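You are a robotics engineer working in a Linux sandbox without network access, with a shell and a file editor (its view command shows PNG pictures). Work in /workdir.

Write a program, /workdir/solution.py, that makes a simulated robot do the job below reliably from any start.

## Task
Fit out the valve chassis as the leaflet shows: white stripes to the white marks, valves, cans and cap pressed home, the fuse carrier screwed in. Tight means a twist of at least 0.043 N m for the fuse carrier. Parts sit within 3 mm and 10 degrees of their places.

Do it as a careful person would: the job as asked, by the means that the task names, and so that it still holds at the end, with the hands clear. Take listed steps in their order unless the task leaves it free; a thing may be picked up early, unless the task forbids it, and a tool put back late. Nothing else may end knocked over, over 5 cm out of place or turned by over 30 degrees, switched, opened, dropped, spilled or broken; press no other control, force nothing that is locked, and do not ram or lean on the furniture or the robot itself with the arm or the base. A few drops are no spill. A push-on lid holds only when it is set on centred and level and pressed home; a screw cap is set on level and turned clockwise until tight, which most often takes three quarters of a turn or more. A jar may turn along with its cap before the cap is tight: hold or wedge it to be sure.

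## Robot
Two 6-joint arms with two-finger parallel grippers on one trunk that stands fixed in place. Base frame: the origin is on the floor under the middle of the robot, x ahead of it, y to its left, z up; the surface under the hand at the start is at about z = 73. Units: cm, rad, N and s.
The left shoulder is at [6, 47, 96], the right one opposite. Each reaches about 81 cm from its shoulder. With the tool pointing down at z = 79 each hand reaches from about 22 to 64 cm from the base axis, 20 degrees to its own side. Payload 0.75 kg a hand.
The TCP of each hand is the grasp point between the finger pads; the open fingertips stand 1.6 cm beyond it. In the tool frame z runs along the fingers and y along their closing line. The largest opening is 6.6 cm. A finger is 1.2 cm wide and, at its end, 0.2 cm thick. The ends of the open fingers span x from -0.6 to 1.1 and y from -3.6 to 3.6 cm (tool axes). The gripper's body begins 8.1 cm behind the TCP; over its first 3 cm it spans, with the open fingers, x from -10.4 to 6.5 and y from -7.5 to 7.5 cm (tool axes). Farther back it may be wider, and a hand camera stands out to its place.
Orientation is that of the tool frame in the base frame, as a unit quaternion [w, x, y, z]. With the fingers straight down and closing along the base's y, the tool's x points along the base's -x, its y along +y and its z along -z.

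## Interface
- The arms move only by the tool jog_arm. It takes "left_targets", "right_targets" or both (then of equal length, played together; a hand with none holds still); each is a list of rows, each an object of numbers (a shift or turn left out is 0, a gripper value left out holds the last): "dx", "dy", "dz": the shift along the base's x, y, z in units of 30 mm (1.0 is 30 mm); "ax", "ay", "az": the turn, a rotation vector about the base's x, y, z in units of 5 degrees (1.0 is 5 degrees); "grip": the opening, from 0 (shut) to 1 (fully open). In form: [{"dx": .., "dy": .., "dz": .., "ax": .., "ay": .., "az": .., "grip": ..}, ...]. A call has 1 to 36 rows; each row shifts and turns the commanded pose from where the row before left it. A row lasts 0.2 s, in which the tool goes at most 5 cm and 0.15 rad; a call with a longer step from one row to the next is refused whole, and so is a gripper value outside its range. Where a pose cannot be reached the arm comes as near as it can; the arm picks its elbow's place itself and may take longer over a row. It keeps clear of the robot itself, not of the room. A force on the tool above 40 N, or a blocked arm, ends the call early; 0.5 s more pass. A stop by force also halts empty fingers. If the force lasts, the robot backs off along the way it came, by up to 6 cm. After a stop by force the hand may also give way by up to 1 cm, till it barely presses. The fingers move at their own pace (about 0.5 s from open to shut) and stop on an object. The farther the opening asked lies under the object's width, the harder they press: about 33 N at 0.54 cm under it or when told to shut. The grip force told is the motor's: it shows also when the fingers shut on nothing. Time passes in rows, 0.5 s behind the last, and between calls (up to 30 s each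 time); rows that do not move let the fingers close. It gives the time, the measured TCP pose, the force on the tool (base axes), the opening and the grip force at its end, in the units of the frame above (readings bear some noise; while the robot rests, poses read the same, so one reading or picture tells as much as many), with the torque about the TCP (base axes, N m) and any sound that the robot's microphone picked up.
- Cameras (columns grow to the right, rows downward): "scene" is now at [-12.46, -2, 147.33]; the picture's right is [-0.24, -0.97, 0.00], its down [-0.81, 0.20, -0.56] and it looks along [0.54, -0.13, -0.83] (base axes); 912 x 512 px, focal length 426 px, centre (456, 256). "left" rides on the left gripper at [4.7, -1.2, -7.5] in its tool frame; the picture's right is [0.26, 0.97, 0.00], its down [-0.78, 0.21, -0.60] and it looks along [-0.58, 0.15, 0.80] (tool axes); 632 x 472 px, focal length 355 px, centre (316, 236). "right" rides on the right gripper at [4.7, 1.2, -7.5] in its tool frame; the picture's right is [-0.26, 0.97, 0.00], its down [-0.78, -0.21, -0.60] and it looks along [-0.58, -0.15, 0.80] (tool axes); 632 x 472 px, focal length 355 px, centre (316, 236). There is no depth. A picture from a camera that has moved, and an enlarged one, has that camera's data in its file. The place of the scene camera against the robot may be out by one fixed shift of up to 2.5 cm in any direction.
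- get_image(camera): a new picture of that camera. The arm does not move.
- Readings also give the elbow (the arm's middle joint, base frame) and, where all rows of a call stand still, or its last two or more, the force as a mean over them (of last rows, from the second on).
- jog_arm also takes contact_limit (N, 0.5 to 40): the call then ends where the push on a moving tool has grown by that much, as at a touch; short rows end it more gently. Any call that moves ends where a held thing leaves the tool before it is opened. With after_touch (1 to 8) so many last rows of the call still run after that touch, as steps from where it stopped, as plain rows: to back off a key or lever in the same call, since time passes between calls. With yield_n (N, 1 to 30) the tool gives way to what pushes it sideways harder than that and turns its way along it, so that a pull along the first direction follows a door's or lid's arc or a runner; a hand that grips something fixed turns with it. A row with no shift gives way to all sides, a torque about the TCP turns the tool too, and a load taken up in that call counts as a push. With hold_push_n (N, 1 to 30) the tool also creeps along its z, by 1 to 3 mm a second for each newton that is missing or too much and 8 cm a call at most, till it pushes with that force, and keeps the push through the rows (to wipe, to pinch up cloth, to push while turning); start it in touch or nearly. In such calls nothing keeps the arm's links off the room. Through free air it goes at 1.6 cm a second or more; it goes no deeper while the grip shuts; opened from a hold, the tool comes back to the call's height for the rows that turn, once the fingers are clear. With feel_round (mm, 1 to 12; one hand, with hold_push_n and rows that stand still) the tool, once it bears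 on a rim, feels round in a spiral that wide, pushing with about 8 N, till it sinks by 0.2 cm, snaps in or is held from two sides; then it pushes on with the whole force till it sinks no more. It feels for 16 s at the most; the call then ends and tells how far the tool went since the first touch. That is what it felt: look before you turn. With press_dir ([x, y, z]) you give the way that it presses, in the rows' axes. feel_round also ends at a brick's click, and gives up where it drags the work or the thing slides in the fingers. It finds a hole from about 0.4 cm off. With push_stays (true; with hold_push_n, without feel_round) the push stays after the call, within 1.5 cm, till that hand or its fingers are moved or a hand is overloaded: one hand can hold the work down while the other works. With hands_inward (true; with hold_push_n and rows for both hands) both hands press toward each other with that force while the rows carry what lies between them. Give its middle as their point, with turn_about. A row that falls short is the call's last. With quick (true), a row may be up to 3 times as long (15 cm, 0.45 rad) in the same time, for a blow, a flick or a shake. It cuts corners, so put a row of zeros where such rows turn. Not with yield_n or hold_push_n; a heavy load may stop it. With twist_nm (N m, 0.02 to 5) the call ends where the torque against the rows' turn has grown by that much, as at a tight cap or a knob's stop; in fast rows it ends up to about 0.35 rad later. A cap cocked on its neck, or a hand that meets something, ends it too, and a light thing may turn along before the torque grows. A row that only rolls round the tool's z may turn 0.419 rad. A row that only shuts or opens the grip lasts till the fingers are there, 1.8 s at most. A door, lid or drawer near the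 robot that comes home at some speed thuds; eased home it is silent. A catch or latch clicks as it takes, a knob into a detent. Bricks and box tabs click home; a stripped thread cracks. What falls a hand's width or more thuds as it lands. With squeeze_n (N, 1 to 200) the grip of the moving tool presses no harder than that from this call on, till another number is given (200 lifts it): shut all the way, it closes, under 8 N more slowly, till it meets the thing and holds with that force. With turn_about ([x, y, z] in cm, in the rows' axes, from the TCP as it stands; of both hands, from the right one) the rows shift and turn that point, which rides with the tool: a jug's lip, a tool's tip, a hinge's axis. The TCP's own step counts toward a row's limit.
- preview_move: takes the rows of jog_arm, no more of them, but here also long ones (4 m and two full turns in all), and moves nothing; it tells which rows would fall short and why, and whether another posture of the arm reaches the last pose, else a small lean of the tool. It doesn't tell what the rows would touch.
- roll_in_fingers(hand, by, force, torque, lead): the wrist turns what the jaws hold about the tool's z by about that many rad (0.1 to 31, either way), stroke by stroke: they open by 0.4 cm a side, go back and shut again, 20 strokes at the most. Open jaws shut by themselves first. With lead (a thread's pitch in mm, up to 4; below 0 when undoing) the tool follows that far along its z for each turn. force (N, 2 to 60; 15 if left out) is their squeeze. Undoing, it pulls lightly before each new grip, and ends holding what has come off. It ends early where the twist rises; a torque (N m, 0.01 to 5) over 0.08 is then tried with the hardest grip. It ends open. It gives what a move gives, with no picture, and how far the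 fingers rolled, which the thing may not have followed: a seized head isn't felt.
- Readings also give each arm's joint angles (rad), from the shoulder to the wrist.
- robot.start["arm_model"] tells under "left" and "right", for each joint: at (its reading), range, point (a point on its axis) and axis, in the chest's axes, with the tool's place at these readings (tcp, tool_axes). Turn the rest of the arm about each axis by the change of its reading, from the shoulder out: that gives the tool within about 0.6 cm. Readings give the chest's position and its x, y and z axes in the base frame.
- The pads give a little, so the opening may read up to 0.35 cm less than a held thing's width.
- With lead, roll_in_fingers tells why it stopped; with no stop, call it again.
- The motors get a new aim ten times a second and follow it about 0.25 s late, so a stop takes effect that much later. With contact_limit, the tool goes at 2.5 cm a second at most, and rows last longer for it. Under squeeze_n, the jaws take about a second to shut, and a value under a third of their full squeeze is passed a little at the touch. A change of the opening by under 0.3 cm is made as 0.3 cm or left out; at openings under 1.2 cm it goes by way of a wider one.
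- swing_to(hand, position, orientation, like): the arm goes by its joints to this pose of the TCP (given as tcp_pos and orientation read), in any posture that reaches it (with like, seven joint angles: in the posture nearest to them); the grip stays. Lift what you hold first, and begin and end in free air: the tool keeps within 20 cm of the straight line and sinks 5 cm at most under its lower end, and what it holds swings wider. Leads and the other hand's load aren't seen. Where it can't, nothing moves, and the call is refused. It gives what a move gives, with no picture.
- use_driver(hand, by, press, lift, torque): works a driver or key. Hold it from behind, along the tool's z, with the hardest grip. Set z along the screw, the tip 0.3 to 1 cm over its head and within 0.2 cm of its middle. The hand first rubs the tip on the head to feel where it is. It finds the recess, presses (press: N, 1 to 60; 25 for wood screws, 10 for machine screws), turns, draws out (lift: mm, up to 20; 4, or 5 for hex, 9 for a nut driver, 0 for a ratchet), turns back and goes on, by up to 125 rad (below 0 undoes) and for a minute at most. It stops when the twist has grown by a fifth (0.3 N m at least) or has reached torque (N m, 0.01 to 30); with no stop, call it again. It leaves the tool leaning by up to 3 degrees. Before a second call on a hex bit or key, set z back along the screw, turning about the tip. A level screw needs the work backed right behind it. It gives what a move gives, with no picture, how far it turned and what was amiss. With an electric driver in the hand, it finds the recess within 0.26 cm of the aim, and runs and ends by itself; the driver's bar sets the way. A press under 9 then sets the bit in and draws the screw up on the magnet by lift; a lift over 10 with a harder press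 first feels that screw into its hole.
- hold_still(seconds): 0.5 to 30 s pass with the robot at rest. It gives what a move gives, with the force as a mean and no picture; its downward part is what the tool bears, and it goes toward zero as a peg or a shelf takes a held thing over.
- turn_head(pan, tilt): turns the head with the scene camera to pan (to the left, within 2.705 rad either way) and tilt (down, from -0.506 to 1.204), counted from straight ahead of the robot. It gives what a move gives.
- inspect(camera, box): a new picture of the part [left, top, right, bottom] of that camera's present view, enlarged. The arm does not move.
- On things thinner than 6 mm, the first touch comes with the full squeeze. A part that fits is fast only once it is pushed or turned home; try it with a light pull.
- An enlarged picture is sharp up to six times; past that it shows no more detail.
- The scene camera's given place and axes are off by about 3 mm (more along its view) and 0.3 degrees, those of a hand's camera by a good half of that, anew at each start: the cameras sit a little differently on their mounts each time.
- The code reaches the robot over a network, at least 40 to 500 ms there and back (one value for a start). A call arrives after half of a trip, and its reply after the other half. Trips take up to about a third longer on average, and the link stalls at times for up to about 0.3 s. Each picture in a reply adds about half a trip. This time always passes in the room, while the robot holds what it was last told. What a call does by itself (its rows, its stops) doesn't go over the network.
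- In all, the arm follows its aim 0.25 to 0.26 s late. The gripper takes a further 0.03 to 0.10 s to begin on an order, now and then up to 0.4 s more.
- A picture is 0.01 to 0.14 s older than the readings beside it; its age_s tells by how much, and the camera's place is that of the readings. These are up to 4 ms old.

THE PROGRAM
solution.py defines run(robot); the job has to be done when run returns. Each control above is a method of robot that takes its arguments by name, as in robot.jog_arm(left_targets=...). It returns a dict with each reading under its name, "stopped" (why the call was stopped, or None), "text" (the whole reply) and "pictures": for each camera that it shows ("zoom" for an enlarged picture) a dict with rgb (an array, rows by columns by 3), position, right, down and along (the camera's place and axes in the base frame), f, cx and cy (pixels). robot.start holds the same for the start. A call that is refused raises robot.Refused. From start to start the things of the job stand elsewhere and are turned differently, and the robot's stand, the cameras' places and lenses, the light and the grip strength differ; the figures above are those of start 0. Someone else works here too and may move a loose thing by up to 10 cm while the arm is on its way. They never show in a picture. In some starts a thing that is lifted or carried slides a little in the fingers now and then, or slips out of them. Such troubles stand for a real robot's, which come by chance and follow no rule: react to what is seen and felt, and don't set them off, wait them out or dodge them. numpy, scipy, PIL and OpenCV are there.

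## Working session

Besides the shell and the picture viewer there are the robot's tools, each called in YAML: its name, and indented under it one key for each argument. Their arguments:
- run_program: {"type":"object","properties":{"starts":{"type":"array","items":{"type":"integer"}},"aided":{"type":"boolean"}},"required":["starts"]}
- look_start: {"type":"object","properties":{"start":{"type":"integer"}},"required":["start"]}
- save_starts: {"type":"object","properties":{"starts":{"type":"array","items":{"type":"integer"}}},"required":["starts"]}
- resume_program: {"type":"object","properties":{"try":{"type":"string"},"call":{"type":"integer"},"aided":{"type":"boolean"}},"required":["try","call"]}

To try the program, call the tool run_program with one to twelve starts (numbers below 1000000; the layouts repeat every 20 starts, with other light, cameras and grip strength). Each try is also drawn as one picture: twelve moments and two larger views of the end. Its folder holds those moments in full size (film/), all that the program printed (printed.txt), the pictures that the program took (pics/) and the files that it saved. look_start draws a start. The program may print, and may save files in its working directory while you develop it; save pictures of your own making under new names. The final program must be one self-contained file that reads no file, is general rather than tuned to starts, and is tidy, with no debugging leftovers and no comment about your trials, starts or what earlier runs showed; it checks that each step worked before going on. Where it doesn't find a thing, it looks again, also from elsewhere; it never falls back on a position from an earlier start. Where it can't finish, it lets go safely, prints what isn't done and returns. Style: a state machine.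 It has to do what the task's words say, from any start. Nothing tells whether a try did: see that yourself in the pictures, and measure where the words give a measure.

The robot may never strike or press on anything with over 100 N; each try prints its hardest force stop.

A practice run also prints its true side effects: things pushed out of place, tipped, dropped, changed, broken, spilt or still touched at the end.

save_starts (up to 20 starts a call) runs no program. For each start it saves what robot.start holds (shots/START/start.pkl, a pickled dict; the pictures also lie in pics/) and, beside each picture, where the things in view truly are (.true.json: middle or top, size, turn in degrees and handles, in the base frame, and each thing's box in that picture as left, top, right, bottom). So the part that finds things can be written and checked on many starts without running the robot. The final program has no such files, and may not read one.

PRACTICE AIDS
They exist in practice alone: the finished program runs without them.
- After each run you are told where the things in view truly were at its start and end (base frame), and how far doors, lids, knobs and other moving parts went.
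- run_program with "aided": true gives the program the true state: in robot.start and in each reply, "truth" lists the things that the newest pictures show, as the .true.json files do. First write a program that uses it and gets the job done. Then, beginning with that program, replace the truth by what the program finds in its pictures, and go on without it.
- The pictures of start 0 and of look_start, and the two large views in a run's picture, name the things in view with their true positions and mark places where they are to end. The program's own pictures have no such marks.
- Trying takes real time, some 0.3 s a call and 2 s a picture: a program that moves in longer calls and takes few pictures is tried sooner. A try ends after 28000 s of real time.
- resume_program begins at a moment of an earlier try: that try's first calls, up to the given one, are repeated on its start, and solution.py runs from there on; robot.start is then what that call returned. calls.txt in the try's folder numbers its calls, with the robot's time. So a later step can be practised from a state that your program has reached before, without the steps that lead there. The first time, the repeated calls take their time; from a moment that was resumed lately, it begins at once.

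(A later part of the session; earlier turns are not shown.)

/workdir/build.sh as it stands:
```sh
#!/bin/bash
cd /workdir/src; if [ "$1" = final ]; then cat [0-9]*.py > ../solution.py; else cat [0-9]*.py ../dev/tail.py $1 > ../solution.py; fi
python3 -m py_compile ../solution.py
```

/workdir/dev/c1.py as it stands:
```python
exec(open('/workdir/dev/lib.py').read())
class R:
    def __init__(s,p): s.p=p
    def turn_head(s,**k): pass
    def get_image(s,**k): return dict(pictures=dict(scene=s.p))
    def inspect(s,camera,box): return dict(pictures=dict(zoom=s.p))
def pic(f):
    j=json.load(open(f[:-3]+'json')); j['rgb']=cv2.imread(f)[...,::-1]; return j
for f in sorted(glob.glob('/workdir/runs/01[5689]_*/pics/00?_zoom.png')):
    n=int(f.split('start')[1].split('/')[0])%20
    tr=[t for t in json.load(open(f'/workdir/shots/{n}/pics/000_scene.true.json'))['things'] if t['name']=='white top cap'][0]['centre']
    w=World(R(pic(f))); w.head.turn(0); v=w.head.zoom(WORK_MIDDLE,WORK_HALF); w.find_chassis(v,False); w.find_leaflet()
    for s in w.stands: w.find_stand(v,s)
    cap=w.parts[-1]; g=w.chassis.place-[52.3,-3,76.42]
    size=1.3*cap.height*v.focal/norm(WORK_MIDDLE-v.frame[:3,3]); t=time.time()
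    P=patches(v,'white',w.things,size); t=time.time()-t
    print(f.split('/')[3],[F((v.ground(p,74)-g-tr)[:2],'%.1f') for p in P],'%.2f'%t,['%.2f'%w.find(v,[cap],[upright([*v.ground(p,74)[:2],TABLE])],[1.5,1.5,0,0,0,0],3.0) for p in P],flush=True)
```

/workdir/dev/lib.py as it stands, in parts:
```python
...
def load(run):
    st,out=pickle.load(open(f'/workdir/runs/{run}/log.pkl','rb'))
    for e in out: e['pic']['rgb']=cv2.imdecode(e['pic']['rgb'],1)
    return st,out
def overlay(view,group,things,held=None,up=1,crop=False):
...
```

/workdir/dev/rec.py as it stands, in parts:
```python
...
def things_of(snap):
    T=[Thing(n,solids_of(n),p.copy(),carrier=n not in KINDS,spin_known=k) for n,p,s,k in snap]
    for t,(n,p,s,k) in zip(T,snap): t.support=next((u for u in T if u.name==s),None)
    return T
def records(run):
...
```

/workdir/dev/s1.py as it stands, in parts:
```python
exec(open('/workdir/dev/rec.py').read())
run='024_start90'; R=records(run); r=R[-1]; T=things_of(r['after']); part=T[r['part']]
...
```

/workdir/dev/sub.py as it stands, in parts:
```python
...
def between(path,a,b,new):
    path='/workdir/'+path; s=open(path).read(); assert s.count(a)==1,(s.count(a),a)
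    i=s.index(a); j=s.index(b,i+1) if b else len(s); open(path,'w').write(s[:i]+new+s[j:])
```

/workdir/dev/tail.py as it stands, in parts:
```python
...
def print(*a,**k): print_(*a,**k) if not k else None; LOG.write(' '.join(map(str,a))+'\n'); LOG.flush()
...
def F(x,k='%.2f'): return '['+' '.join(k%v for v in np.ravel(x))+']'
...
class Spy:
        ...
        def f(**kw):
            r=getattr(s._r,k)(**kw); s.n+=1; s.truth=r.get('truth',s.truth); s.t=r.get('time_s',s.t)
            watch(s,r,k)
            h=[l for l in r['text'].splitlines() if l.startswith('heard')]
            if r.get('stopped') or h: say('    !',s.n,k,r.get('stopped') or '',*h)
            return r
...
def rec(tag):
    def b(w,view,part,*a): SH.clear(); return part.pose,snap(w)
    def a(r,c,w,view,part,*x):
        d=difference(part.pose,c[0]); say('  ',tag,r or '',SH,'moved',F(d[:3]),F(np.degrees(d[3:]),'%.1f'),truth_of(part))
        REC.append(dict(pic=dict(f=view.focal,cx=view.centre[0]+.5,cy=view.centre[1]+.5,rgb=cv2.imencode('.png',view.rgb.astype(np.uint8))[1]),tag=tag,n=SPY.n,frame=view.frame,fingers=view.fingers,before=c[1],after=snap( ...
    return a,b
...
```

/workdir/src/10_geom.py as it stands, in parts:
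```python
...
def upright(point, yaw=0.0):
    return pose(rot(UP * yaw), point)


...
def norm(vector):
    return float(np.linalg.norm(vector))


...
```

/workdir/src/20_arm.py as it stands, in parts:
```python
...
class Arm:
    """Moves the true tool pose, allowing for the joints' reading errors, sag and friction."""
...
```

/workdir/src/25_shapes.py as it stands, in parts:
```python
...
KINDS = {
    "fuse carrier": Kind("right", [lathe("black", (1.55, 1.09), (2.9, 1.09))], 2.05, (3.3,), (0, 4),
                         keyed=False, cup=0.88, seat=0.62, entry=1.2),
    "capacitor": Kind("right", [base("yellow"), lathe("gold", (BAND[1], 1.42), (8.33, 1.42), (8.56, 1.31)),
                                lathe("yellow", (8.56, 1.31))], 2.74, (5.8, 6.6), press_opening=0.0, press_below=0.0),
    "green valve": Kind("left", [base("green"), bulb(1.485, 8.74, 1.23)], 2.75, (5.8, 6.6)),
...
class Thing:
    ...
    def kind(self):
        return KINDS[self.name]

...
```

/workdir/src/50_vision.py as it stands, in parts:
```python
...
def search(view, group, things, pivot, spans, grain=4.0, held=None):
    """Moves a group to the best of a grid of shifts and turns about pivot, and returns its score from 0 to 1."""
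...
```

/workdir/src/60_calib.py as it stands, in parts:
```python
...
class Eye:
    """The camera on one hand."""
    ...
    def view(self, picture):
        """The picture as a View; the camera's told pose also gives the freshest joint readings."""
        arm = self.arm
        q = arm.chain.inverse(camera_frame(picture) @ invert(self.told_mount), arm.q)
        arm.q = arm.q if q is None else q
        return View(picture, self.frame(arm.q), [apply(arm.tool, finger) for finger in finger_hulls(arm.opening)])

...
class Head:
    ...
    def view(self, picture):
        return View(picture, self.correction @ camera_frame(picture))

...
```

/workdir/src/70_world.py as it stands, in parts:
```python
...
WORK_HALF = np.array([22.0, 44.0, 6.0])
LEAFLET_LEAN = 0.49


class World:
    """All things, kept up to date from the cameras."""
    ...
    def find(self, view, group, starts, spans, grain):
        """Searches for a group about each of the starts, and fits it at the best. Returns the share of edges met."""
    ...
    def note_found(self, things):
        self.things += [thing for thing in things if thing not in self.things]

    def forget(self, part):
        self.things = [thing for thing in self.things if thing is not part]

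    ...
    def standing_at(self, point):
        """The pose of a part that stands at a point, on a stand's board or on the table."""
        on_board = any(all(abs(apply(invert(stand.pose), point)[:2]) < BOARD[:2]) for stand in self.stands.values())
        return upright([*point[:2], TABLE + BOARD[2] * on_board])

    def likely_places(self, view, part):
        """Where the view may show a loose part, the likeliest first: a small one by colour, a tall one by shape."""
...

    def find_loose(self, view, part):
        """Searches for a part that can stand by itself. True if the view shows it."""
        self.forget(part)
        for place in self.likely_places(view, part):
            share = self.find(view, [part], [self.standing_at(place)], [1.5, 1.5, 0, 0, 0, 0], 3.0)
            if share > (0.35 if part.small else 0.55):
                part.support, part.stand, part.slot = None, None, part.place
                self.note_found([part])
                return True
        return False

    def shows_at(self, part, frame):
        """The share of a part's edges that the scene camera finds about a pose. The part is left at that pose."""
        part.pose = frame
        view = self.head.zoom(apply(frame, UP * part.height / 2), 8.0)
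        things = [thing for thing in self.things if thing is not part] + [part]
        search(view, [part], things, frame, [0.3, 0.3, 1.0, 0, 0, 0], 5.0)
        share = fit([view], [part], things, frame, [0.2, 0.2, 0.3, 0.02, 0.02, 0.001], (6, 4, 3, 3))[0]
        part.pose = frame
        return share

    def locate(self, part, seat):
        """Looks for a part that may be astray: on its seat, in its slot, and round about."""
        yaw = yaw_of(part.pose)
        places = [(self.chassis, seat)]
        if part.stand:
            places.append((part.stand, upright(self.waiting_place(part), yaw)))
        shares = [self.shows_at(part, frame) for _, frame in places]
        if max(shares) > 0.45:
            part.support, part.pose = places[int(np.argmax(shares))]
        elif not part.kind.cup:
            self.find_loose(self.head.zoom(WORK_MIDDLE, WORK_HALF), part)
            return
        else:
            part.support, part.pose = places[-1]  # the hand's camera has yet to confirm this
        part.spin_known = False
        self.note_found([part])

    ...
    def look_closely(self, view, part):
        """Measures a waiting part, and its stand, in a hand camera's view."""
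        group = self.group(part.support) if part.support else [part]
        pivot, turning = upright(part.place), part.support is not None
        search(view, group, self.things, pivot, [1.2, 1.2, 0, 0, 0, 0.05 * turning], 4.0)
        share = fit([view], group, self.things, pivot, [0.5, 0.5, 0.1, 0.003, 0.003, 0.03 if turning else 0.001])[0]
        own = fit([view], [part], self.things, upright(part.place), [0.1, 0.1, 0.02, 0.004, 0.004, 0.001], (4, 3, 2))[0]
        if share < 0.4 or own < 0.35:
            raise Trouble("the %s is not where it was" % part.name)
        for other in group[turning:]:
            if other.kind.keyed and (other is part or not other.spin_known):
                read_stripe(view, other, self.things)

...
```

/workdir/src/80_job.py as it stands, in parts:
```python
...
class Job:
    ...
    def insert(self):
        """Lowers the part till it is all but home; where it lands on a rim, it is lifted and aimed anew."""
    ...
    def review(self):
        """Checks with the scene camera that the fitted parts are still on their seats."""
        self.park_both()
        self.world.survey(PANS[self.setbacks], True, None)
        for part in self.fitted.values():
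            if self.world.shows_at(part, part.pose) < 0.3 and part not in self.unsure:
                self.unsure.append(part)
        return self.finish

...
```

run_program:
  starts: [82,85,90,101,103]
  aided: true

```text
start 82: the program ran to its end; ended at 404 s after 187 calls; force stops 0; side effects: none; picture: runs/025_start82/film.png
truly, at the start (base frame, cm): fuse carrier middle [50.5, -23.6, 75.3], turned 89.0 degrees; black valve middle [57.2, 15.6, 79.2], turned -110.0 degrees; green valve middle [54.5, 21.9, 78.4], turned -50.0 degrees; plug-in capacitor middle [57.0, -23.7, 78.3], turned -56.0 degrees; white top cap middle [53.2, 29.3, 73.8], turned 117.0 degrees; red valve middle [44.2, 16.7, 77.6], turned -70.0 degrees; red valve middle [47.9, 22.4, 77.6], turned -135.0 degrees; red valve middle [50.7, 16.2, 77.6], turned -85.0 degrees; screening can middle [43.7, -29.5, 77.7], turned 89.0 degrees; screening can middle [50.4, -29.6, 77.7], turned 89.0 degrees; screening can middle [57.1, -29.7, 77.7], turned 89.0 degrees; brown valve middle [44.0, -23.5, 78.1], turned -121.0 degrees; small valve stand middle [50.4, -26.6, 74.2], turned -91.0 degrees; valve chassis middle [52.3, -3.0, 76.7], turned -90.0 degrees; valve stand middle [50.9, 19.1, 74.2], turned -95.0 degrees
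truly, at the end (base frame, cm): fuse carrier middle [52.1, -9.6, 78.2], turned 39.0 degrees; black valve middle [57.2, 15.6, 79.2], turned -110.0 degrees; green valve middle [54.5, 21.9, 78.4], turned -50.0 degrees; plug-in capacitor middle [54.8, -27.9, 75.8], turned -18.0 degrees; white top cap middle [53.2, 29.3, 73.8], turned 117.0 degrees; red valve middle [44.2, 16.7, 77.6], turned -70.0 degrees; red valve middle [47.9, 22.4, 77.6], turned -135.0 degrees; red valve middle [50.7, 16.2, 77.6], turned -85.0 degrees; screening can middle [43.7, -29.4, 77.7], turned 89.0 degrees; screening can middle [50.3, -29.6, 77.7], turned 85.0 degrees; screening can middle [57.4, -29.7, 77.7], turned 97.0 degrees; brown valve middle [44.0, -23.4, 78.1], turned -121.0 degrees; scrap tray middle [51.8, 49.0, 74.2], turned -90.0 degrees; new winding middle [47.8, 61.0, 74.7], turned 90.0 degrees; small valve stand middle [50.4, -26.6, 74.2], turned -91.0 degrees; valve stand middle [50.9, 19.1, 74.2], turned -95.0 degrees
Setback: injected stroke.
Setback: injected drop at lift.
Setback: the capacitor is not where it was.
Setback: the capacitor is not where it was.
Setback: the capacitor is not where it was.
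Setback: the capacitor is not where it was.
Not fitted: capacitor, green valve, black valve, white cap, red valve, red valve, red valve, can, can, can, brown valve.

start 85: the program ran to its end; ended at 578 s after 307 calls; force stops 0; side effects: none; picture: runs/025_start85/film.png
truly, at the start (base frame, cm): fuse carrier middle [47.7, -22.8, 75.3], turned 89.0 degrees; black valve middle [49.9, 18.0, 79.2], turned -101.0 degrees; green valve middle [46.3, 23.8, 78.4], turned -41.0 degrees; plug-in capacitor middle [54.2, -22.9, 78.3], turned -56.0 degrees; white top cap middle [47.7, 32.2, 73.8], turned 59.0 degrees; red valve middle [36.9, 17.2, 77.6], turned -61.0 degrees; red valve middle [39.7, 23.4, 77.6], turned -126.0 degrees; red valve middle [43.4, 17.6, 77.6], turned -76.0 degrees; screening can middle [41.0, -28.8, 77.7], turned 89.0 degrees; screening can middle [47.7, -28.8, 77.7], turned 89.0 degrees; screening can middle [54.4, -28.9, 77.7], turned 89.0 degrees; brown valve middle [41.2, -22.8, 78.1], turned -121.0 degrees; small valve stand middle [47.7, -25.8, 74.2], turned -91.0 degrees; valve chassis middle [52.3, -3.0, 76.7], turned -90.0 degrees; valve stand middle [43.2, 20.6, 74.2], turned -86.0 degrees; leaflet middle [73.3, -6.4, 86.3], turned -87.0 degrees
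truly, at the end (base frame, cm): fuse carrier middle [52.1, -9.6, 78.2], turned 32.0 degrees; black valve middle [56.5, 6.8, 81.8], turned -90.0 degrees; green valve middle [56.5, 0.6, 80.9], turned -91.0 degrees; plug-in capacitor middle [56.5, -5.6, 80.8], turned -90.0 degrees; white top cap middle [47.7, 32.2, 73.8], turned 59.0 degrees; red valve middle [36.9, 17.2, 77.6], turned -61.0 degrees; red valve middle [39.7, 23.4, 77.6], turned -126.0 degrees; red valve middle [43.4, 17.6, 77.6], turned -76.0 degrees; screening can middle [41.0, -28.7, 77.7], turned 89.0 degrees; screening can middle [47.7, -28.8, 77.7], turned 89.0 degrees; screening can middle [54.4, -28.9, 77.7], turned 89.0 degrees; brown valve middle [41.3, -22.7, 78.1], turned -121.0 degrees; scrap tray middle [51.8, 49.0, 74.2], turned -90.0 degrees; small valve stand middle [47.7, -25.8, 74.2], turned -91.0 degrees; new winding middle [47.8, 61.0, 74.7], turned 90.0 degrees; valve stand middle [43.2, 20.6, 74.2], turned -86.0 degrees
Setback: injected stroke.
Setback: injected drop at lift.
Setback: injected align.
Setback: injected drop in socket.
Setback: the white cap is not where it was.
Setback: the white cap is not where it was.
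Setback: the white cap is not where it was.
Setback: the white cap is not where it was.
Setback: the white cap is not where it was.
Not fitted: white cap, red valve, red valve, red valve, can, can, can, brown valve.

start 90: the program ran to its end; ended at 1266 s after 642 calls; force stops 0; side effects: none; picture: runs/025_start90/film.png
truly, at the start (base frame, cm): fuse carrier middle [55.7, -25.0, 75.3], turned 83.0 degrees; black valve middle [64.2, 15.1, 79.2], turned -114.0 degrees; green valve middle [61.9, 21.5, 78.4], turned -54.0 degrees; plug-in capacitor middle [62.1, -25.8, 78.3], turned -62.0 degrees; white top cap middle [59.9, 31.2, 73.8], turned 71.0 degrees; red valve middle [51.3, 17.1, 77.6], turned -74.0 degrees; red valve middle [55.4, 22.5, 77.6], turned -139.0 degrees; red valve middle [57.8, 16.1, 77.6], turned -89.0 degrees; screening can middle [48.3, -30.2, 77.7], turned 83.0 degrees; screening can middle [55.0, -31.0, 77.7], turned 83.0 degrees; screening can middle [61.6, -31.7, 77.7], turned 83.0 degrees; brown valve middle [49.2, -24.3, 78.1], turned -127.0 degrees; new winding middle [47.8, 61.0, 74.7], turned 90.0 degrees; transformer frame middle [50.8, 78.0, 78.3], turned -90.0 degrees; burnt winding middle [57.8, 61.0, 74.7], turned 90.0 degrees; scrap tray middle [51.8, 49.0, 74.2], turned -90.0 degrees
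truly, at the end (base frame, cm): fuse carrier middle [52.1, -9.6, 78.2], turned -110.0 degrees; black valve middle [56.5, 6.8, 81.8], turned -89.0 degrees; green valve middle [56.5, 0.6, 80.9], turned -91.0 degrees; plug-in capacitor middle [56.5, -5.6, 80.8], turned -90.0 degrees; white top cap middle [56.5, 6.8, 87.1], turned 49.0 degrees; red valve middle [48.3, -5.6, 80.1], turned -90.0 degrees; red valve middle [48.3, 0.6, 80.1], turned -91.0 degrees; red valve middle [48.3, 6.8, 80.1], turned -90.0 degrees; screening can middle [48.3, 6.8, 80.3], turned 101.0 degrees; screening can middle [48.3, 0.6, 80.3], turned 143.0 degrees; screening can middle [48.3, -5.6, 80.3], turned 113.0 degrees; brown valve middle [49.4, -24.2, 78.1], turned -136.0 degrees; scrap tray middle [51.8, 49.0, 74.2], turned -90.0 degrees; new winding middle [47.8, 61.0, 74.7], turned 90.0 degrees; small valve stand middle [55.4, -28.0, 74.2], turned -97.0 degrees; valve stand middle [58.4, 19.0, 74.2], turned -99.0 degrees
Setback: injected stroke.
Setback: injected drop at lift.
Setback: injected align.
Setback: injected drop in socket.
Setback: injected drop at lift.
Setback: injected drop at lift.
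Setback: injected press.
Setback: injected insert.
Setback: injected insert.
Not fitted: brown valve.

start 101: the program ran to its end; ended at 1309 s after 640 calls; force stops 0; side effects: none; picture: runs/025_start101/film.png
truly, at the start (base frame, cm): fuse carrier middle [53.9, -25.8, 75.3], turned 98.0 degrees; black valve middle [55.8, 16.1, 79.2], turned -105.0 degrees; green valve middle [52.7, 22.1, 78.4], turned -45.0 degrees; plug-in capacitor middle [60.3, -24.9, 78.3], turned -47.0 degrees; white top cap middle [52.2, 29.9, 73.8], turned 100.0 degrees; red valve middle [42.8, 16.2, 77.6], turned -65.0 degrees; red valve middle [46.1, 22.1, 77.6], turned -130.0 degrees; red valve middle [49.3, 16.1, 77.6], turned -80.0 degrees; screening can middle [48.0, -32.6, 77.7], turned 98.0 degrees; screening can middle [54.7, -31.7, 77.7], turned 98.0 degrees; screening can middle [61.3, -30.8, 77.7], turned 98.0 degrees; brown valve middle [47.4, -26.6, 78.1], turned -112.0 degrees; valve stand middle [49.4, 19.1, 74.2], turned -90.0 degrees; valve chassis middle [52.3, -3.0, 76.7], turned -90.0 degrees; small valve stand middle [54.3, -28.7, 74.2], turned -82.0 degrees
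truly, at the end (base frame, cm): fuse carrier middle [52.1, -9.6, 78.2], turned 33.0 degrees; black valve middle [56.5, 6.8, 81.8], turned -90.0 degrees; green valve middle [56.5, 0.6, 80.9], turned -91.0 degrees; plug-in capacitor middle [56.5, -5.6, 80.8], turned -89.0 degrees; white top cap middle [56.5, 6.8, 87.1], turned 82.0 degrees; red valve middle [48.3, -5.6, 80.1], turned -90.0 degrees; red valve middle [48.3, 0.6, 80.1], turned -90.0 degrees; red valve middle [48.3, 6.8, 80.1], turned -90.0 degrees; screening can middle [48.3, 6.8, 80.3], turned 114.0 degrees; screening can middle [48.3, 0.6, 80.3], turned 162.0 degrees; screening can middle [48.3, -5.6, 80.3], turned 122.0 degrees; brown valve middle [47.3, -26.7, 78.1], turned -112.0 degrees; scrap tray middle [51.8, 49.0, 74.2], turned -90.0 degrees; new winding middle [47.8, 61.0, 74.7], turned 90.0 degrees; small valve stand middle [54.2, -28.8, 74.2], turned -82.0 degrees; valve stand middle [49.4, 19.1, 74.2], turned -90.0 degrees
Setback: injected stroke.
Setback: injected drop at lift.
Setback: injected align.
Setback: injected drop in socket.
Setback: injected drop at lift.
Setback: injected drop at lift.
Setback: injected press.
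Setback: injected insert.
Setback: injected insert.
Not fitted: brown valve.

start 103: the program ran to its end; ended at 955 s after 492 calls; force stops 0; side effects: none; picture: runs/025_start103/film.png
truly, at the start (base frame, cm): fuse carrier middle [50.9, -25.4, 75.3], turned 67.0 degrees; black valve middle [63.9, 15.6, 79.2], turned -101.0 degrees; green valve middle [60.3, 21.4, 78.4], turned -41.0 degrees; plug-in capacitor middle [56.9, -27.9, 78.3], turned -78.0 degrees; white top cap middle [60.6, 30.9, 73.8], turned 109.0 degrees; red valve middle [50.9, 14.8, 77.6], turned -61.0 degrees; red valve middle [53.7, 21.0, 77.6], turned -126.0 degrees; red valve middle [57.4, 15.2, 77.6], turned -76.0 degrees; screening can middle [42.4, -28.3, 77.7], turned 67.0 degrees; screening can middle [48.6, -30.9, 77.7], turned 67.0 degrees; screening can middle [54.8, -33.5, 77.7], turned 67.0 degrees; brown valve middle [44.9, -22.9, 78.1], turned -143.0 degrees; valve chassis middle [52.3, -3.0, 76.7], turned -90.0 degrees; small valve stand middle [49.7, -28.1, 74.2], turned -113.0 degrees; valve stand middle [57.2, 18.2, 74.2], turned -86.0 degrees
truly, at the end (base frame, cm): fuse carrier middle [51.9, -9.7, 78.2], turned 43.0 degrees; black valve middle [56.5, 6.7, 81.8], turned -91.0 degrees; green valve middle [56.4, 0.5, 80.9], turned -92.0 degrees; plug-in capacitor middle [56.3, -5.7, 80.8], turned -90.0 degrees; white top cap middle [56.5, 6.7, 87.1], turned 86.0 degrees; red valve middle [48.1, -5.6, 80.1], turned -91.0 degrees; red valve middle [48.2, 0.6, 80.1], turned -92.0 degrees; red valve middle [48.3, 6.8, 80.1], turned -91.0 degrees; screening can middle [43.0, -28.1, 77.7], turned 71.0 degrees; screening can middle [48.6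, -30.9, 77.7], turned 67.0 degrees; screening can middle [54.8, -33.5, 77.7], turned 67.0 degrees; brown valve middle [45.0, -22.9, 78.1], turned -143.0 degrees; scrap tray middle [51.8, 49.0, 74.2], turned -90.0 degrees; small valve stand middle [49.8, -28.1, 74.2], turned -113.0 degrees; new winding middle [47.8, 61.0, 74.7], turned 90.0 degrees; burnt winding middle [57.8, 61.0, 74.7], turned 90.0 degrees
Setback: injected stroke.
Setback: injected drop at lift.
Setback: injected align.
Setback: injected drop in socket.
Setback: injected drop at lift.
Setback: injected drop at lift.
Setback: the can is not where it was.
Setback: the can is not where it was.
Setback: the can is not where it was.
Setback: the can is not where it was.
Not fitted: can, can, can, brown valve.
```

```bash
cd /workdir; tail -75 runs/025_start85/log.txt | cut -c1-170; echo ======; tail -60 runs/025_start103/log.txt | cut -c1-170
```

```text
withdraw black valve #241 t=463 [57.08 6.98 87.98] F [1 -0 -0] op 1.44
seek white cap #242 t=465 [56.96 7.19 88.82] F [4 -3 -0] op 1.44
   find white cap 0.42 [51.85 16.78 73.00] -0
approach white cap #244 t=469 [33.43 32.62 99.30] F [-1 1 -1] op 6.59
   plan 10.85 grip 2.2 h-43 t20 h-38 t20
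   close TROUBLE [0.29, 0.26] moved [-1.11 1.30 0.00] [0.0 0.0 0.0] est-true [2.68 -14.29 0.04] yaw -0 tilt 0.0/0
Setback: the white cap is not where it was.
recover white cap #246 t=474 [49.80 18.63 82.94] F [0 -1 0] op 3.09
survey white cap #248 t=478 [49.62 18.56 95.44] F [2 -1 0] op 3.09
   find chassis 0.93 [52.69 -2.86 76.42] 0
   find leaflet 0.90 [64.90 -6.44 73.00] 2
   find left stand 0.92 [43.52 20.73 73.00] 4
   find right stand 0.93 [48.22 -25.66 73.00] -0
   shows white cap [56.84 6.96 86.24] 0.26
seek white cap #253 t=483 [33.81 42.01 97.91] F [-1 -0 1] op 3.09
   find white cap 0.47 [51.75 16.88 73.00] 0
approach white cap #255 t=490 [33.49 32.39 98.96] F [0 -0 0] op 6.59
   plan 11.15 grip 2.2 h-43 t20 h-38 t20
   close TROUBLE [0.27, 0.28] moved [-1.02 1.19 0.01] [0.0 0.0 0.0] est-true [2.65 -14.26 0.06] yaw -0 tilt 0.0/0
Setback: the white cap is not where it was.
recover white cap #257 t=495 [49.77 18.70 82.71] F [-1 0 1] op 3.09
survey white cap #259 t=500 [49.84 18.64 95.10] F [0 -1 -1] op 3.09
   find chassis 0.94 [52.74 -2.98 76.42] 0
   find leaflet 0.82 [64.99 -6.65 73.00] 3
   find left stand 0.93 [43.55 20.59 73.00] 4
   find right stand 0.94 [48.29 -25.81 73.00] -0
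   shows white cap [56.88 6.84 86.24] 0.36
seek white cap #266 t=506 [33.90 42.03 97.95] F [0 0 1] op 3.09
   find white cap 0.46 [51.74 17.15 73.00] 0
approach white cap #268 t=513 [33.39 32.33 98.99] F [1 -1 1] op 6.59
   plan 10.79 grip 2.2 h-33 t20 h-38 t20
   close TROUBLE [0.23, 0.21] moved [-1.01 1.02 0.01] [-0.0 -0.0 -0.0] est-true [2.59 -14.04 0.06] yaw -0 tilt 0.0/0
Setback: the white cap is not where it was.
recover white cap #270 t=517 [49.64 18.43 82.63] F [1 -1 -0] op 3.09
survey white cap #272 t=522 [49.66 18.35 95.05] F [1 -1 0] op 3.09
   find chassis 0.93 [52.71 -2.73 76.42] 0
   find leaflet 0.89 [64.96 -6.28 73.00] 2
   find left stand 0.85 [43.56 20.88 73.00] 4
   find right stand 0.91 [48.21 -25.52 73.00] -0
   shows white cap [56.87 7.09 86.24] 0.37
seek white cap #279 t=528 [34.01 42.00 97.91] F [-1 0 0] op 3.09
   find white cap 0.47 [51.80 16.87 73.00] 0
approach white cap #281 t=535 [33.36 32.44 98.71] F [1 -2 -1] op 6.59
   plan 9.67 grip 2.2 h-43 t20 h-38 t20
   close TROUBLE [0.26, 0.28] moved [-1.07 1.21 -0.00] [0.0 -0.0 0.0] est-true [2.62 -14.39 0.05] yaw -0 tilt 0.0/0
Setback: the white cap is not where it was.
recover white cap #283 t=539 [49.92 18.69 82.63] F [0 -0 -0] op 3.09
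survey white cap #285 t=544 [49.77 18.78 95.07] F [-0 -0 -0] op 3.09
   find chassis 0.93 [52.69 -2.86 76.42] 0
   find leaflet 0.92 [64.86 -6.42 73.00] 2
   find left stand 0.93 [43.53 20.72 73.00] 4
   find right stand 0.93 [48.23 -25.66 73.00] -0
   shows white cap [56.85 6.96 86.24] 0.26
seek white cap #292 t=550 [33.87 42.04 97.95] F [0 -1 1] op 3.09
   find white cap 0.43 [51.75 17.03 73.00] -0
approach white cap #294 t=556 [33.45 32.34 98.68] F [2 -0 0] op 6.59
   plan 11.16 grip 2.2 h-33 t20 h-38 t20
   close TROUBLE [0.28, 0.27] moved [-1.01 1.16 0.01] [-0.0 -0.0 -0.0] est-true [2.65 -14.16 0.05] yaw -0 tilt 0.0/0
Setback: the white cap is not where it was.
give_up white cap #296 t=560 [49.45 18.30 82.57] F [2 -1 -0] op 3.09
finish white cap #296 t=560 [49.45 18.30 82.57] F [2 -1 -0] op 3.09
put_back white cap #298 t=565 [49.43 18.17 95.29] F [2 -2 1] op 3.09
Not fitted: white cap, red valve, red valve, red valve, can, can, can, brown valve.
   find chassis 0.92 [52.69 -2.86 76.42] 0
   find leaflet 0.92 [64.86 -6.42 73.00] 2
   find left stand 0.92 [43.53 20.71 73.00] 4
   find right stand 0.90 [48.22 -25.66 73.00] -0
   shows fuse carrier [52.52 -9.46 77.04] 0.96
   shows capacitor [56.90 -5.44 76.53] 0.86
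   shows green valve [56.88 0.76 76.53] 0.88
   shows black valve [56.85 6.96 76.53] 0.61
right 7 [0.44 0.04 0.31 -0.74 -2.22 -1.75] [0.14 -0.16 -0.05] [-2 -42 -13 -1 -8 -1 2 -11 2 2 2 7]
left 7 [-0.36 0.06 -0.23 -0.07 -0.04 4.51] [-0.19 -0.14 -0.28] [-4 -30 -19 -3 -6 -5 4 0 -1 5 8 3]
cal [0.2 0.3 0.3 0.3 0.3 0.4 0.4 0.4 0.5 0.5 0.5 0.5 0.5 0.5]
END 8 left; chassis [52.69 -2.86 76.42] calls 307 t 573.0 cpu 68
======
   shows can [42.15 -28.55 73.80] 0.83
approach can #443 t=869 [33.89 -42.17 97.88] F [-1 -0 1] op 4.05
   plan 0.79 grip 6.7 h7 t30 h68 t30
   close TROUBLE [0.61, 0.23] moved [-0.04 0.12 -0.11] [-0.1 -0.0 -0.1] est-true [-0.75 -0.06 -0.11] yaw 0 tilt 0.1/0
Setback: the can is not where it was.
recover can #445 t=878 [38.17 -29.21 87.22] F [0 -1 -0] op 4.83
survey can #447 t=882 [38.13 -29.04 95.32] F [-1 0 1] op 4.83
   find chassis 0.94 [52.13 -3.37 76.42] -1
   find leaflet 0.85 [72.37 9.39 73.00] -2
   find left stand 0.95 [57.26 17.88 73.00] 3
   find right stand 0.81 [49.68 -28.43 73.00] -23
   shows can [48.28 6.49 76.42] 0.28
   shows can [42.34 -28.58 73.80] 0.87
approach can #454 t=888 [33.89 -42.14 97.73] F [-1 -0 0] op 4.83
   plan 0.84 grip 6.7 h7 t30 h68 t30
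   close TROUBLE [0.58, 0.24] moved [-0.23 0.15 -0.08] [-0.1 0.0 -0.2] est-true [-0.91 -0.05 -0.08] yaw 0 tilt 0.1/0
Setback: the can is not where it was.
recover can #456 t=897 [38.15 -28.87 87.12] F [0 -0 -2] op 4.83
survey can #458 t=902 [38.19 -28.62 95.08] F [-1 0 -1] op 4.83
   find chassis 0.93 [51.81 -3.34 76.42] -1
   find leaflet 0.93 [72.06 9.45 73.00] -2
   find left stand 0.93 [56.98 17.90 73.00] 3
   find right stand 0.82 [49.33 -28.35 73.00] -23
   shows can [47.97 6.53 76.42] 0.32
   shows can [41.99 -28.49 73.80] 0.87
approach can #465 t=908 [33.64 -41.99 97.67] F [-1 1 1] op 4.83
   plan 0.77 grip 6.7 h7 t30 h68 t30
   close TROUBLE [0.6, 0.27] moved [0.13 0.04 -0.10] [-0.1 0.0 -0.0] est-true [-0.59 -0.10 -0.10] yaw 0 tilt 0.1/0
Setback: the can is not where it was.
recover can #467 t=917 [37.83 -28.99 87.51] F [0 1 -1] op 4.83
survey can #469 t=921 [37.95 -28.82 95.34] F [1 1 1] op 4.83
   find chassis 0.94 [51.95 -3.38 76.42] -1
   find leaflet 0.88 [72.20 9.42 73.00] -2
   find left stand 0.93 [57.10 17.86 73.00] 3
   find right stand 0.79 [49.49 -28.41 73.00] -23
   shows can [48.11 6.49 76.42] 0.22
   shows can [42.15 -28.55 73.80] 0.85
approach can #476 t=927 [33.89 -41.91 97.89] F [-1 0 0] op 4.83
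   plan 0.79 grip 6.7 h7 t30 h68 t30
   close TROUBLE [0.61, 0.23] moved [-0.04 0.10 -0.10] [-0.1 0.0 -0.0] est-true [-0.74 -0.07 -0.10] yaw 0 tilt 0.1/0
Setback: the can is not where it was.
give_up can #478 t=936 [38.20 -29.27 87.20] F [1 0 -0] op 4.83
finish can #478 t=936 [38.20 -29.27 87.20] F [1 0 -0] op 4.83
put_back can #480 t=940 [38.03 -29.02 95.20] F [-1 0 2] op 4.83
Not fitted: can, can, can, brown valve.
   find chassis 0.94 [51.95 -3.37 76.42] -1
   find leaflet 0.89 [72.20 9.42 73.00] -2
   find left stand 0.93 [57.10 17.86 73.00] 3
   find right stand 0.79 [49.49 -28.41 73.00] -23
   shows fuse carrier [51.65 -9.97 77.04] 0.91
   shows capacitor [56.11 -6.04 76.53] 0.94
   shows green valve [56.21 0.16 76.53] 0.86
   shows white cap [56.31 6.36 86.24] 0.57
   shows red valve [47.91 -5.91 76.53] 0.80
   shows red valve [48.01 0.29 76.53] 0.88
   shows red valve [48.11 6.49 76.53] 0.92
right 7 [0.36 0.30 -0.39 -1.63 1.64 -4.11] [0.01 0.13 -0.02] [1 -15 -22 -5 -7 -2 9 5 1 3 7 3]
left 7 [-0.24 -0.15 0.13 1.04 0.11 0.62] [-0.02 0.06 -0.31] [-4 -40 -15 -0 -9 -6 3 -11 3 3 5 -1]
cal [0.3 0.4 0.4 0.4 0.4 0.4 0.4 0.4 0.4 0.4 0.4 0.4 0.5 0.5]
END 4 left; chassis [51.95 -3.37 76.42] calls 492 t 947.5 cpu 78
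```

```bash
cd /workdir; grep -h shows runs/025_start90/log.txt runs/025_start101/log.txt runs/025_start103/log.txt runs/025_start85/log.txt | cut -c1-100
```

```text
   shows capacitor [56.49 -5.24 76.53] 0.06
   shows capacitor [62.15 -25.33 74.00] 0.94
   shows black valve [56.43 7.16 76.53] 0.73
   shows black valve [64.09 15.52 74.00] 0.16
   shows red valve [48.29 -5.28 76.53] 0.20
   shows red valve [51.28 17.36 74.00] 0.83
   shows can [48.24 7.12 76.42] 0.26
   shows can [48.39 -29.79 73.80] 0.78
   shows fuse carrier [52.10 -9.26 77.04] 0.91
   shows capacitor [56.48 -5.24 76.53] 0.95
   shows green valve [56.45 0.96 76.53] 0.86
   shows white cap [56.42 7.16 86.24] 0.54
   shows can [48.28 -5.28 76.42] 0.93
   shows can [48.25 0.92 76.42] 0.92
   shows can [48.22 7.12 76.42] 0.81
   shows capacitor [55.87 -5.19 76.53] 0.08
   shows capacitor [59.77 -24.51 74.00] 0.84
   shows black valve [55.80 7.21 76.53] 0.74
   shows black valve [55.13 16.42 74.00] 0.11
   shows red valve [47.67 -5.24 76.53] 0.21
   shows red valve [42.12 16.48 74.00] 0.93
   shows can [47.62 7.16 76.42] 0.16
   shows can [47.51 -32.24 73.80] 0.74
   shows fuse carrier [51.49 -9.22 77.04] 0.91
   shows capacitor [55.87 -5.19 76.53] 0.92
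   shows green valve [55.83 1.01 76.53] 0.92
   shows white cap [55.80 7.21 86.24] 0.81
   shows can [47.67 -5.24 76.42] 0.93
   shows can [47.63 0.96 76.42] 0.88
   shows can [47.60 7.16 76.42] 0.79
   shows capacitor [56.11 -6.02 76.53] 0.10
   shows capacitor [56.64 -28.17 74.00] 0.91
   shows black valve [56.30 6.37 76.53] 0.80
   shows black valve [63.77 15.24 74.00] 0.12
   shows red valve [47.91 -5.90 76.53] 0.22
   shows red valve [50.78 14.53 74.00] 0.86
   shows can [48.11 6.49 76.42] 0.18
   shows can [42.15 -28.55 73.80] 0.83
   shows can [48.28 6.49 76.42] 0.28
   shows can [42.34 -28.58 73.80] 0.87
   shows can [47.97 6.53 76.42] 0.32
   shows can [41.99 -28.49 73.80] 0.87
   shows can [48.11 6.49 76.42] 0.22
   shows can [42.15 -28.55 73.80] 0.85
   shows fuse carrier [51.65 -9.97 77.04] 0.91
   shows capacitor [56.11 -6.04 76.53] 0.94
   shows green valve [56.21 0.16 76.53] 0.86
   shows white cap [56.31 6.36 86.24] 0.57
   shows red valve [47.91 -5.91 76.53] 0.80
   shows red valve [48.01 0.29 76.53] 0.88
   shows red valve [48.11 6.49 76.53] 0.92
   shows capacitor [56.90 -5.44 76.53] 0.24
   shows capacitor [54.74 -22.71 74.00] 0.89
   shows black valve [56.84 6.96 76.53] 0.64
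   shows black valve [50.21 18.17 74.00] 0.13
   shows white cap [56.84 6.96 86.24] 0.26
   shows white cap [56.88 6.84 86.24] 0.36
   shows white cap [56.87 7.09 86.24] 0.37
   shows white cap [56.85 6.96 86.24] 0.26
   shows fuse carrier [52.52 -9.46 77.04] 0.96
   shows capacitor [56.90 -5.44 76.53] 0.86
   shows green valve [56.88 0.76 76.53] 0.88
   shows black valve [56.85 6.96 76.53] 0.61
```

```bash
cd /workdir; ls runs/025_start85/pics | tail -42 | head -20; cat dev/c2.py | head -30
```

```text
305_zoom.json
305_zoom.png
306_zoom.json
306_zoom.png
308_left.json
308_left.png
310_left.json
310_left.png
316_scene.json
316_scene.png
317_zoom.json
317_zoom.png
318_zoom.json
318_zoom.png
319_zoom.json
319_zoom.png
321_left.json
321_left.png
323_left.json
323_left.png
exec(open('/workdir/dev/c1.py').read().split('for f in')[0])
rng=np.random.default_rng(1)
def rate(w,v,p):
    w.forget(p); out=[]
    for pl in w.likely_places(v,p):
        s=w.find(v,[p],[w.standing_at(pl)],[1.5,1.5,0,0,0,0],3.0); out.append('%.2f/%.2f'%(search(v,[p],w.things+[p],p.pose,[0]*6,3.0),s))
    return out
for f in sorted(glob.glob('/workdir/runs/023_*/pics/00?_zoom.png')):
    w=World(R(pic(f))); w.survey(0,False,None); v=w.head.zoom(WORK_MIDDLE,WORK_HALF); out=[]
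    for can in [p for p in w.parts if p.name=='can']:
        true=can.pose; out.append(rate(w,v,can)[0]); can.pose=true; w.note_found([can])
    ghost=Thing('can',KINDS['can'].solids,stand=can.stand,slot=can.slot)
    print(f.split('/')[3],*out,'ghost',rate(w,v,ghost),flush=True)
```

```bash
cd /workdir; python3 - <<'E'
import cv2,numpy as np
a=cv2.imread('runs/025_start85/pics/308_left.png'); b=cv2.imread('runs/025_start85/pics/310_left.png')
cv2.imwrite('/tmp/o.png',np.hstack([a,b]))
E
```

```text
(no output)
```

View /tmp/o.png

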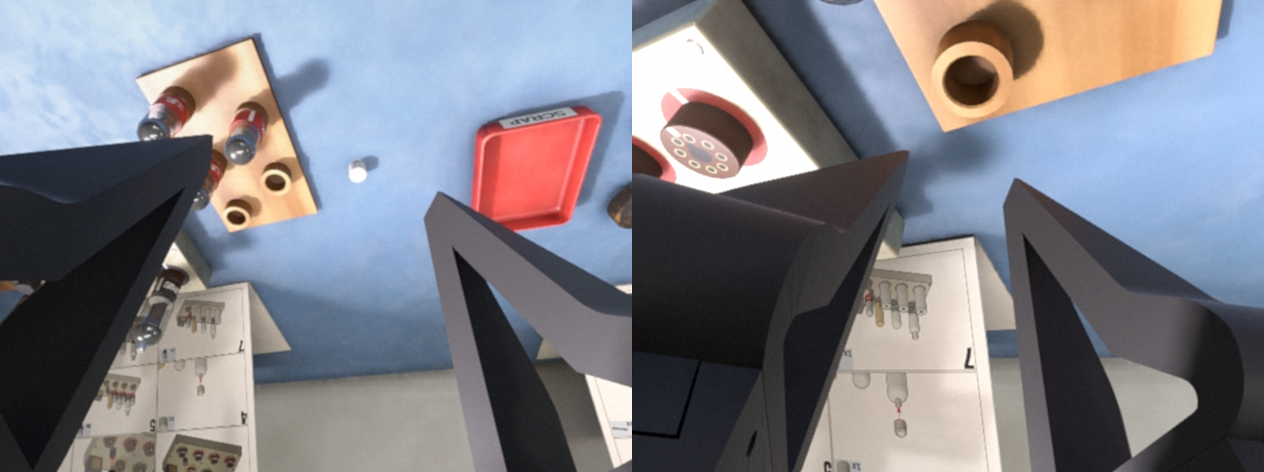

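```bash
cd /workdir; cat dev/c1.py; python3 - <<'E'
import sys; sys.path.insert(0,'/workdir/dev'); from sub import *
between('src/70_world.py','''    def find_loose(self, view, part):''','''    def shows_at(''','''    def find_loose(self, view, part):
        """Searches for a part that can stand by itself. True if the view shows it."""
        self.forget(part)
        best, found = 0.35 if part.small else 0.55, None
        for place in self.likely_places(view, part)[:5]:
            share = self.find(view, [part], [self.standing_at(place)], [1.5, 1.5, 0, 0, 0, 0], 3.0)
            if share > best:
                best, found = share, part.pose
        if found is not None:
            part.pose, part.support, part.stand, part.slot = found, None, None, found[:3, 3]
            self.note_found([part])
        return found is not None

''')
E
```

```text
exec(open('/workdir/dev/lib.py').read())
class R:
    def __init__(s,p): s.p=p
    def turn_head(s,**k): pass
    def get_image(s,**k): return dict(pictures=dict(scene=s.p))
    def inspect(s,camera,box): return dict(pictures=dict(zoom=s.p))
def pic(f):
    j=json.load(open(f[:-3]+'json')); j['rgb']=cv2.imread(f)[...,::-1]; return j
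for f in sorted(glob.glob('/workdir/runs/01[5689]_*/pics/00?_zoom.png')):
    n=int(f.split('start')[1].split('/')[0])%20
    tr=[t for t in json.load(open(f'/workdir/shots/{n}/pics/000_scene.true.json'))['things'] if t['name']=='white top cap'][0]['centre']
    w=World(R(pic(f))); w.head.turn(0); v=w.head.zoom(WORK_MIDDLE,WORK_HALF); w.find_chassis(v,False); w.find_leaflet()
    for s in w.stands: w.find_stand(v,s)
    cap=w.parts[-1]; g=w.chassis.place-[52.3,-3,76.42]
    size=1.3*cap.height*v.focal/norm(WORK_MIDDLE-v.frame[:3,3]); t=time.time()
    P=patches(v,'white',w.things,size); t=time.time()-t
    print(f.split('/')[3],[F((v.ground(p,74)-g-tr)[:2],'%.1f') for p in P],'%.2f'%t,['%.2f'%w.find(v,[cap],[upright([*v.ground(p,74)[:2],TABLE])],[1.5,1.5,0,0,0,0],3.0) for p in P],flush=True)
```

```bash
cd /workdir; sed -i 's#runs/01\[5689\]_\*#runs/02[345]_*#' dev/c1.py; timeout 550 python3 dev/c1.py 2>&1 | cut -c1-150
```

```text
023_start60 ['[0.4 0.3]'] 0.06 ['0.53']
023_start61 ['[0.1 0.1]'] 0.07 ['0.60']
023_start63 ['[0.3 0.1]'] 0.06 ['0.73']
023_start64 ['[0.4 0.0]'] 0.06 ['0.68']
023_start67 ['[0.2 0.0]'] 0.07 ['0.73']
023_start68 ['[0.2 -0.1]'] 0.07 ['0.76']
023_start71 ['[0.2 -0.1]'] 0.06 ['0.77']
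023_start72 ['[0.3 -0.0]'] 0.08 ['0.69']
023_start74 ['[0.1 -0.1]'] 0.06 ['0.69']
023_start75 ['[0.3 0.0]'] 0.07 ['0.59']
023_start76 ['[0.2 -0.0]'] 0.06 ['0.71']
023_start79 ['[0.4 0.0]', '[4.6 25.5]'] 0.07 ['0.61', '0.00']
024_start82 ['[0.4 0.4]'] 0.07 ['0.73']
024_start85 ['[0.3 0.0]', '[-6.4 -4.5]', '[1.0 26.9]'] 0.09 ['0.59', '0.50', '0.00']
024_start86 ['[0.2 0.0]'] 0.07 ['0.77']
024_start90 ['[0.3 -0.0]'] 0.06 ['0.73']
025_start101 ['[0.2 0.2]'] 0.06 ['0.76']
025_start103 ['[0.5 0.1]'] 0.09 ['0.71']
025_start82 ['[0.4 0.4]'] 0.07 ['0.73']
025_start85 ['[0.3 0.0]', '[-6.4 -4.5]', '[1.0 26.9]'] 0.09 ['0.59', '0.50', '0.00']
025_start90 ['[0.3 -0.0]'] 0.06 ['0.71']
```

```bash
cd /workdir; python3 - <<'E'
import sys; sys.path.insert(0,'/workdir/dev'); from sub import *
between('src/70_world.py','''    def find_loose(self, view, part):''','''    def shows_at(''','''    def find_loose(self, view, part):
        """Searches for a part that can stand by itself. True if the view shows it."""
        self.forget(part)
        found = []
        for rank, place in enumerate(self.likely_places(view, part)[:5]):
            share = self.find(view, [part], [self.standing_at(place)], [1.5, 1.5, 0, 0, 0, 0], 3.0)
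            if share > (0.35 if part.small else 0.55):
                found.append((share - 0.1 * rank, part.pose))
        if found:
            part.pose = max(found, key=lambda option: option[0])[1]
            part.support, part.stand, part.slot = None, None, part.place
            self.note_found([part])
        return bool(found)

''')
E
cat > dev/c3.py <<'E'
exec(open('/workdir/dev/rec.py').read())
def pic(f):
    j=json.load(open(f[:-3]+'json')); j['rgb']=cv2.imread(f)[...,::-1]; return j
run='025_start85'; R=records(run); r=R[-1]; T=things_of(r['before']); part=T[r['part']]
class Rb: start=pickle.load(open('/workdir/shots/5/start.pkl','rb'))
arm=Arm(Rb,'left'); eye=Eye(arm); arm.offset=np.radians([-0.36,0.06,-0.23,-0.07,-0.04,4.51]); eye.error[:3]=[-.19,-.14,-.28]; arm.opening=6.6
for n in (308,321):
    v=eye.view(pic(f'/workdir/runs/{run}/pics/{n}_left.png'))
    w=World(None); w.things=list(T); w.chassis=T[0]; w.stands={t.name.split()[0]:t for t in T if t.name.endswith('stand')}
    w.forget(part)
    for pl in w.likely_places(v,part): print(F(pl),w.find(v,[part],[w.standing_at(pl)],[1.5,1.5,0,0,0,0],3.0))
    print(w.find_loose(v,part),part.place)
cv2.imwrite('/tmp/o.png',overlay(v,[t for t in T if t.name=='left stand'],T,None,2))
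E
python3 dev/c3.py
```

```text
[51.40 14.26 74.02] 0.4722222222222222
[48.21 32.36 74.02] 0.5609756097560976
True [51.74 17.27 73.  ]
[51.35 14.26 74.02] 0.4864864864864865
[48.22 32.39 74.02] 0.5365853658536586
True [51.79 17.29 73.  ]
```

```bash
cd /workdir; python3 - <<'E'
import sys; sys.path.insert(0,'/workdir/dev'); from sub import *
between('src/70_world.py','''    def find_loose(self, view, part):''','''    def shows_at(''','''    def find_loose(self, view, part):
        """Searches for a part that can stand by itself. True if the view shows it."""
        self.forget(part)
        for place in self.likely_places(view, part):
            share = self.find(view, [part], [self.standing_at(place)], [1.5, 1.5, 0, 0, 0, 0], 3.0)
            if share > (0.35 if part.small else 0.55) and norm((part.place - place)[:2]) < 1.3:
                part.support, part.stand, part.slot = None, None, part.place
                self.note_found([part])
                return True
        return False

''')
sub('src/70_world.py',('''        own = fit([view], [part], self.things, upright(part.place), [0.1, 0.1, 0.02, 0.004, 0.004, 0.001], (4, 3, 2))[0]
        if share < 0.4 or own < 0.35:
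''','''        for spans in (None, [1.5, 1.5, 0, 0, 0, 0]):
            if spans:
                search(view, [part], self.things, pivot, spans, 3.0)
            sigmas = [0.1, 0.1, 0.02, 0.004, 0.004, 0.001]
            own = fit([view], [part], self.things, upright(part.place), sigmas, (4, 3, 2))[0]
            if own > 0.5 or part.kind.cup:
                break
        if share < 0.4 or own < 0.35:
'''),("if max(shares) > 0.45:","if max(shares) > SHOWS:"),("LEAFLET_LEAN = 0.49\n","LEAFLET_LEAN = 0.49\nSHOWS = 0.45  # share of its edges by which the scene camera confirms a part\n"))
sub('src/80_job.py',("shows_at(part, part.pose) < 0.3","shows_at(part, part.pose) < SHOWS"))
E
python3 dev/c3.py
cat > dev/c4.py <<'E'
exec(open('/workdir/dev/rec.py').read())
for run in sys.argv[1:]:
  for r in records(run):
    if r['tag']!='close': continue
    T=things_of(r['before']); part=T[r['part']]
    if part.kind.cup: continue
    w=World(None); w.things=T; w.chassis=T[0]; w.parts=[t for t in T if t.name in KINDS]
    SH=[]; fit0=globals().get('fit0',fit)
    def fit(*a,**k):
        x=fit0(*a,**k); SH.append(round(x[0],2)); return x
    try: w.look_closely(r['view'],part); ok=''
    except Trouble: ok='TROUBLE'
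    old=things_of(r['after'])[r['part']]
    print(run,r['n'],part.name,SH,ok,F(part.place-old.place),flush=True)
E
python3 dev/c4.py 025_start103 025_start85 025_start90 025_start101 023_start60 023_start61 023_start63
```

```text
[51.40 14.26 74.02] 0.4722222222222222
[48.21 32.36 74.02] 0.5609756097560976
True [47.99 32.41 73.  ]
[51.35 14.26 74.02] 0.4864864864864865
[48.22 32.39 74.02] 0.5365853658536586
True [47.99 32.43 73.  ]
025_start103 276 white cap [0.78, 0.77]  [0.00 0.00 0.00]
025_start103 428 can [0.82, 0.97]  [0.00 0.00 0.00]
025_start103 445 can [0.61, 0.23, 0.85]  [0.53 0.09 0.01]
025_start103 456 can [0.58, 0.24, 0.84]  [0.50 0.07 0.00]
025_start103 467 can [0.6, 0.27, 0.85]  [0.50 0.08 0.00]
025_start103 478 can [0.61, 0.23, 0.83]  [0.51 0.09 0.01]
025_start85 246 white cap [0.29, 0.26, 0.3] TROUBLE [0.06 0.08 0.00]
025_start85 257 white cap [0.27, 0.28, 0.33] TROUBLE [0.07 0.10 0.00]
025_start85 270 white cap [0.23, 0.21, 0.19] TROUBLE [-0.10 0.00 0.00]
025_start85 283 white cap [0.26, 0.28, 0.26] TROUBLE [-0.04 0.01 0.00]
025_start85 296 white cap [0.28, 0.27, 0.22] TROUBLE [0.05 0.13 0.00]
025_start90 250 white cap [0.79, 0.79]  [0.00 0.00 0.00]
025_start90 387 can [0.83, 0.98]  [0.00 0.00 0.00]
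025_start90 406 can [0.82, 0.95]  [0.00 0.00 0.00]
025_start90 471 can [0.9, 0.88]  [0.00 0.00 0.00]
025_start90 537 can [0.88, 0.87]  [0.00 0.00 0.00]
025_start101 248 white cap [0.81, 0.81]  [0.00 0.00 0.00]
025_start101 382 can [0.86, 0.98]  [0.00 0.00 0.00]
025_start101 398 can [0.48, 0.98]  [0.00 0.00 0.00]
025_start101 465 can [0.9, 0.86]  [0.00 0.00 0.00]
025_start101 534 can [0.89, 0.88]  [0.00 0.00 0.00]
023_start60 217 white cap [0.75, 0.76]  [0.00 -0.00 -0.00]
023_start60 335 can [0.87, 0.98]  [0.00 -0.00 -0.00]
023_start60 393 can [0.84, 0.87]  [0.00 0.00 -0.00]
023_start60 477 can [0.87, 0.87]  [-0.00 -0.00 -0.00]
023_start61 216 white cap [0.78, 0.76]  [-0.00 0.00 0.00]
023_start61 229 white cap [0.74, 0.74]  [-0.00 0.00 0.00]
023_start61 353 can [0.82, 0.93]  [0.00 -0.00 0.00]
023_start61 423 can [0.85, 0.78]  [-0.00 0.00 -0.00]
023_start61 482 can [0.89, 0.9]  [-0.00 0.00 0.00]
023_start63 203 white cap [0.76, 0.76]  [-0.00 0.00 0.00]
023_start63 333 can [0.86, 0.97]  [-0.00 -0.00 0.00]
023_start63 396 can [0.83, 0.92]  [-0.00 0.00 0.00]
023_start63 453 can [0.89, 0.88]  [-0.00 -0.00 0.00]
```

```bash
cd /workdir; ./build.sh && cp -r src bak/src_026
```

```text
(no output)
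```

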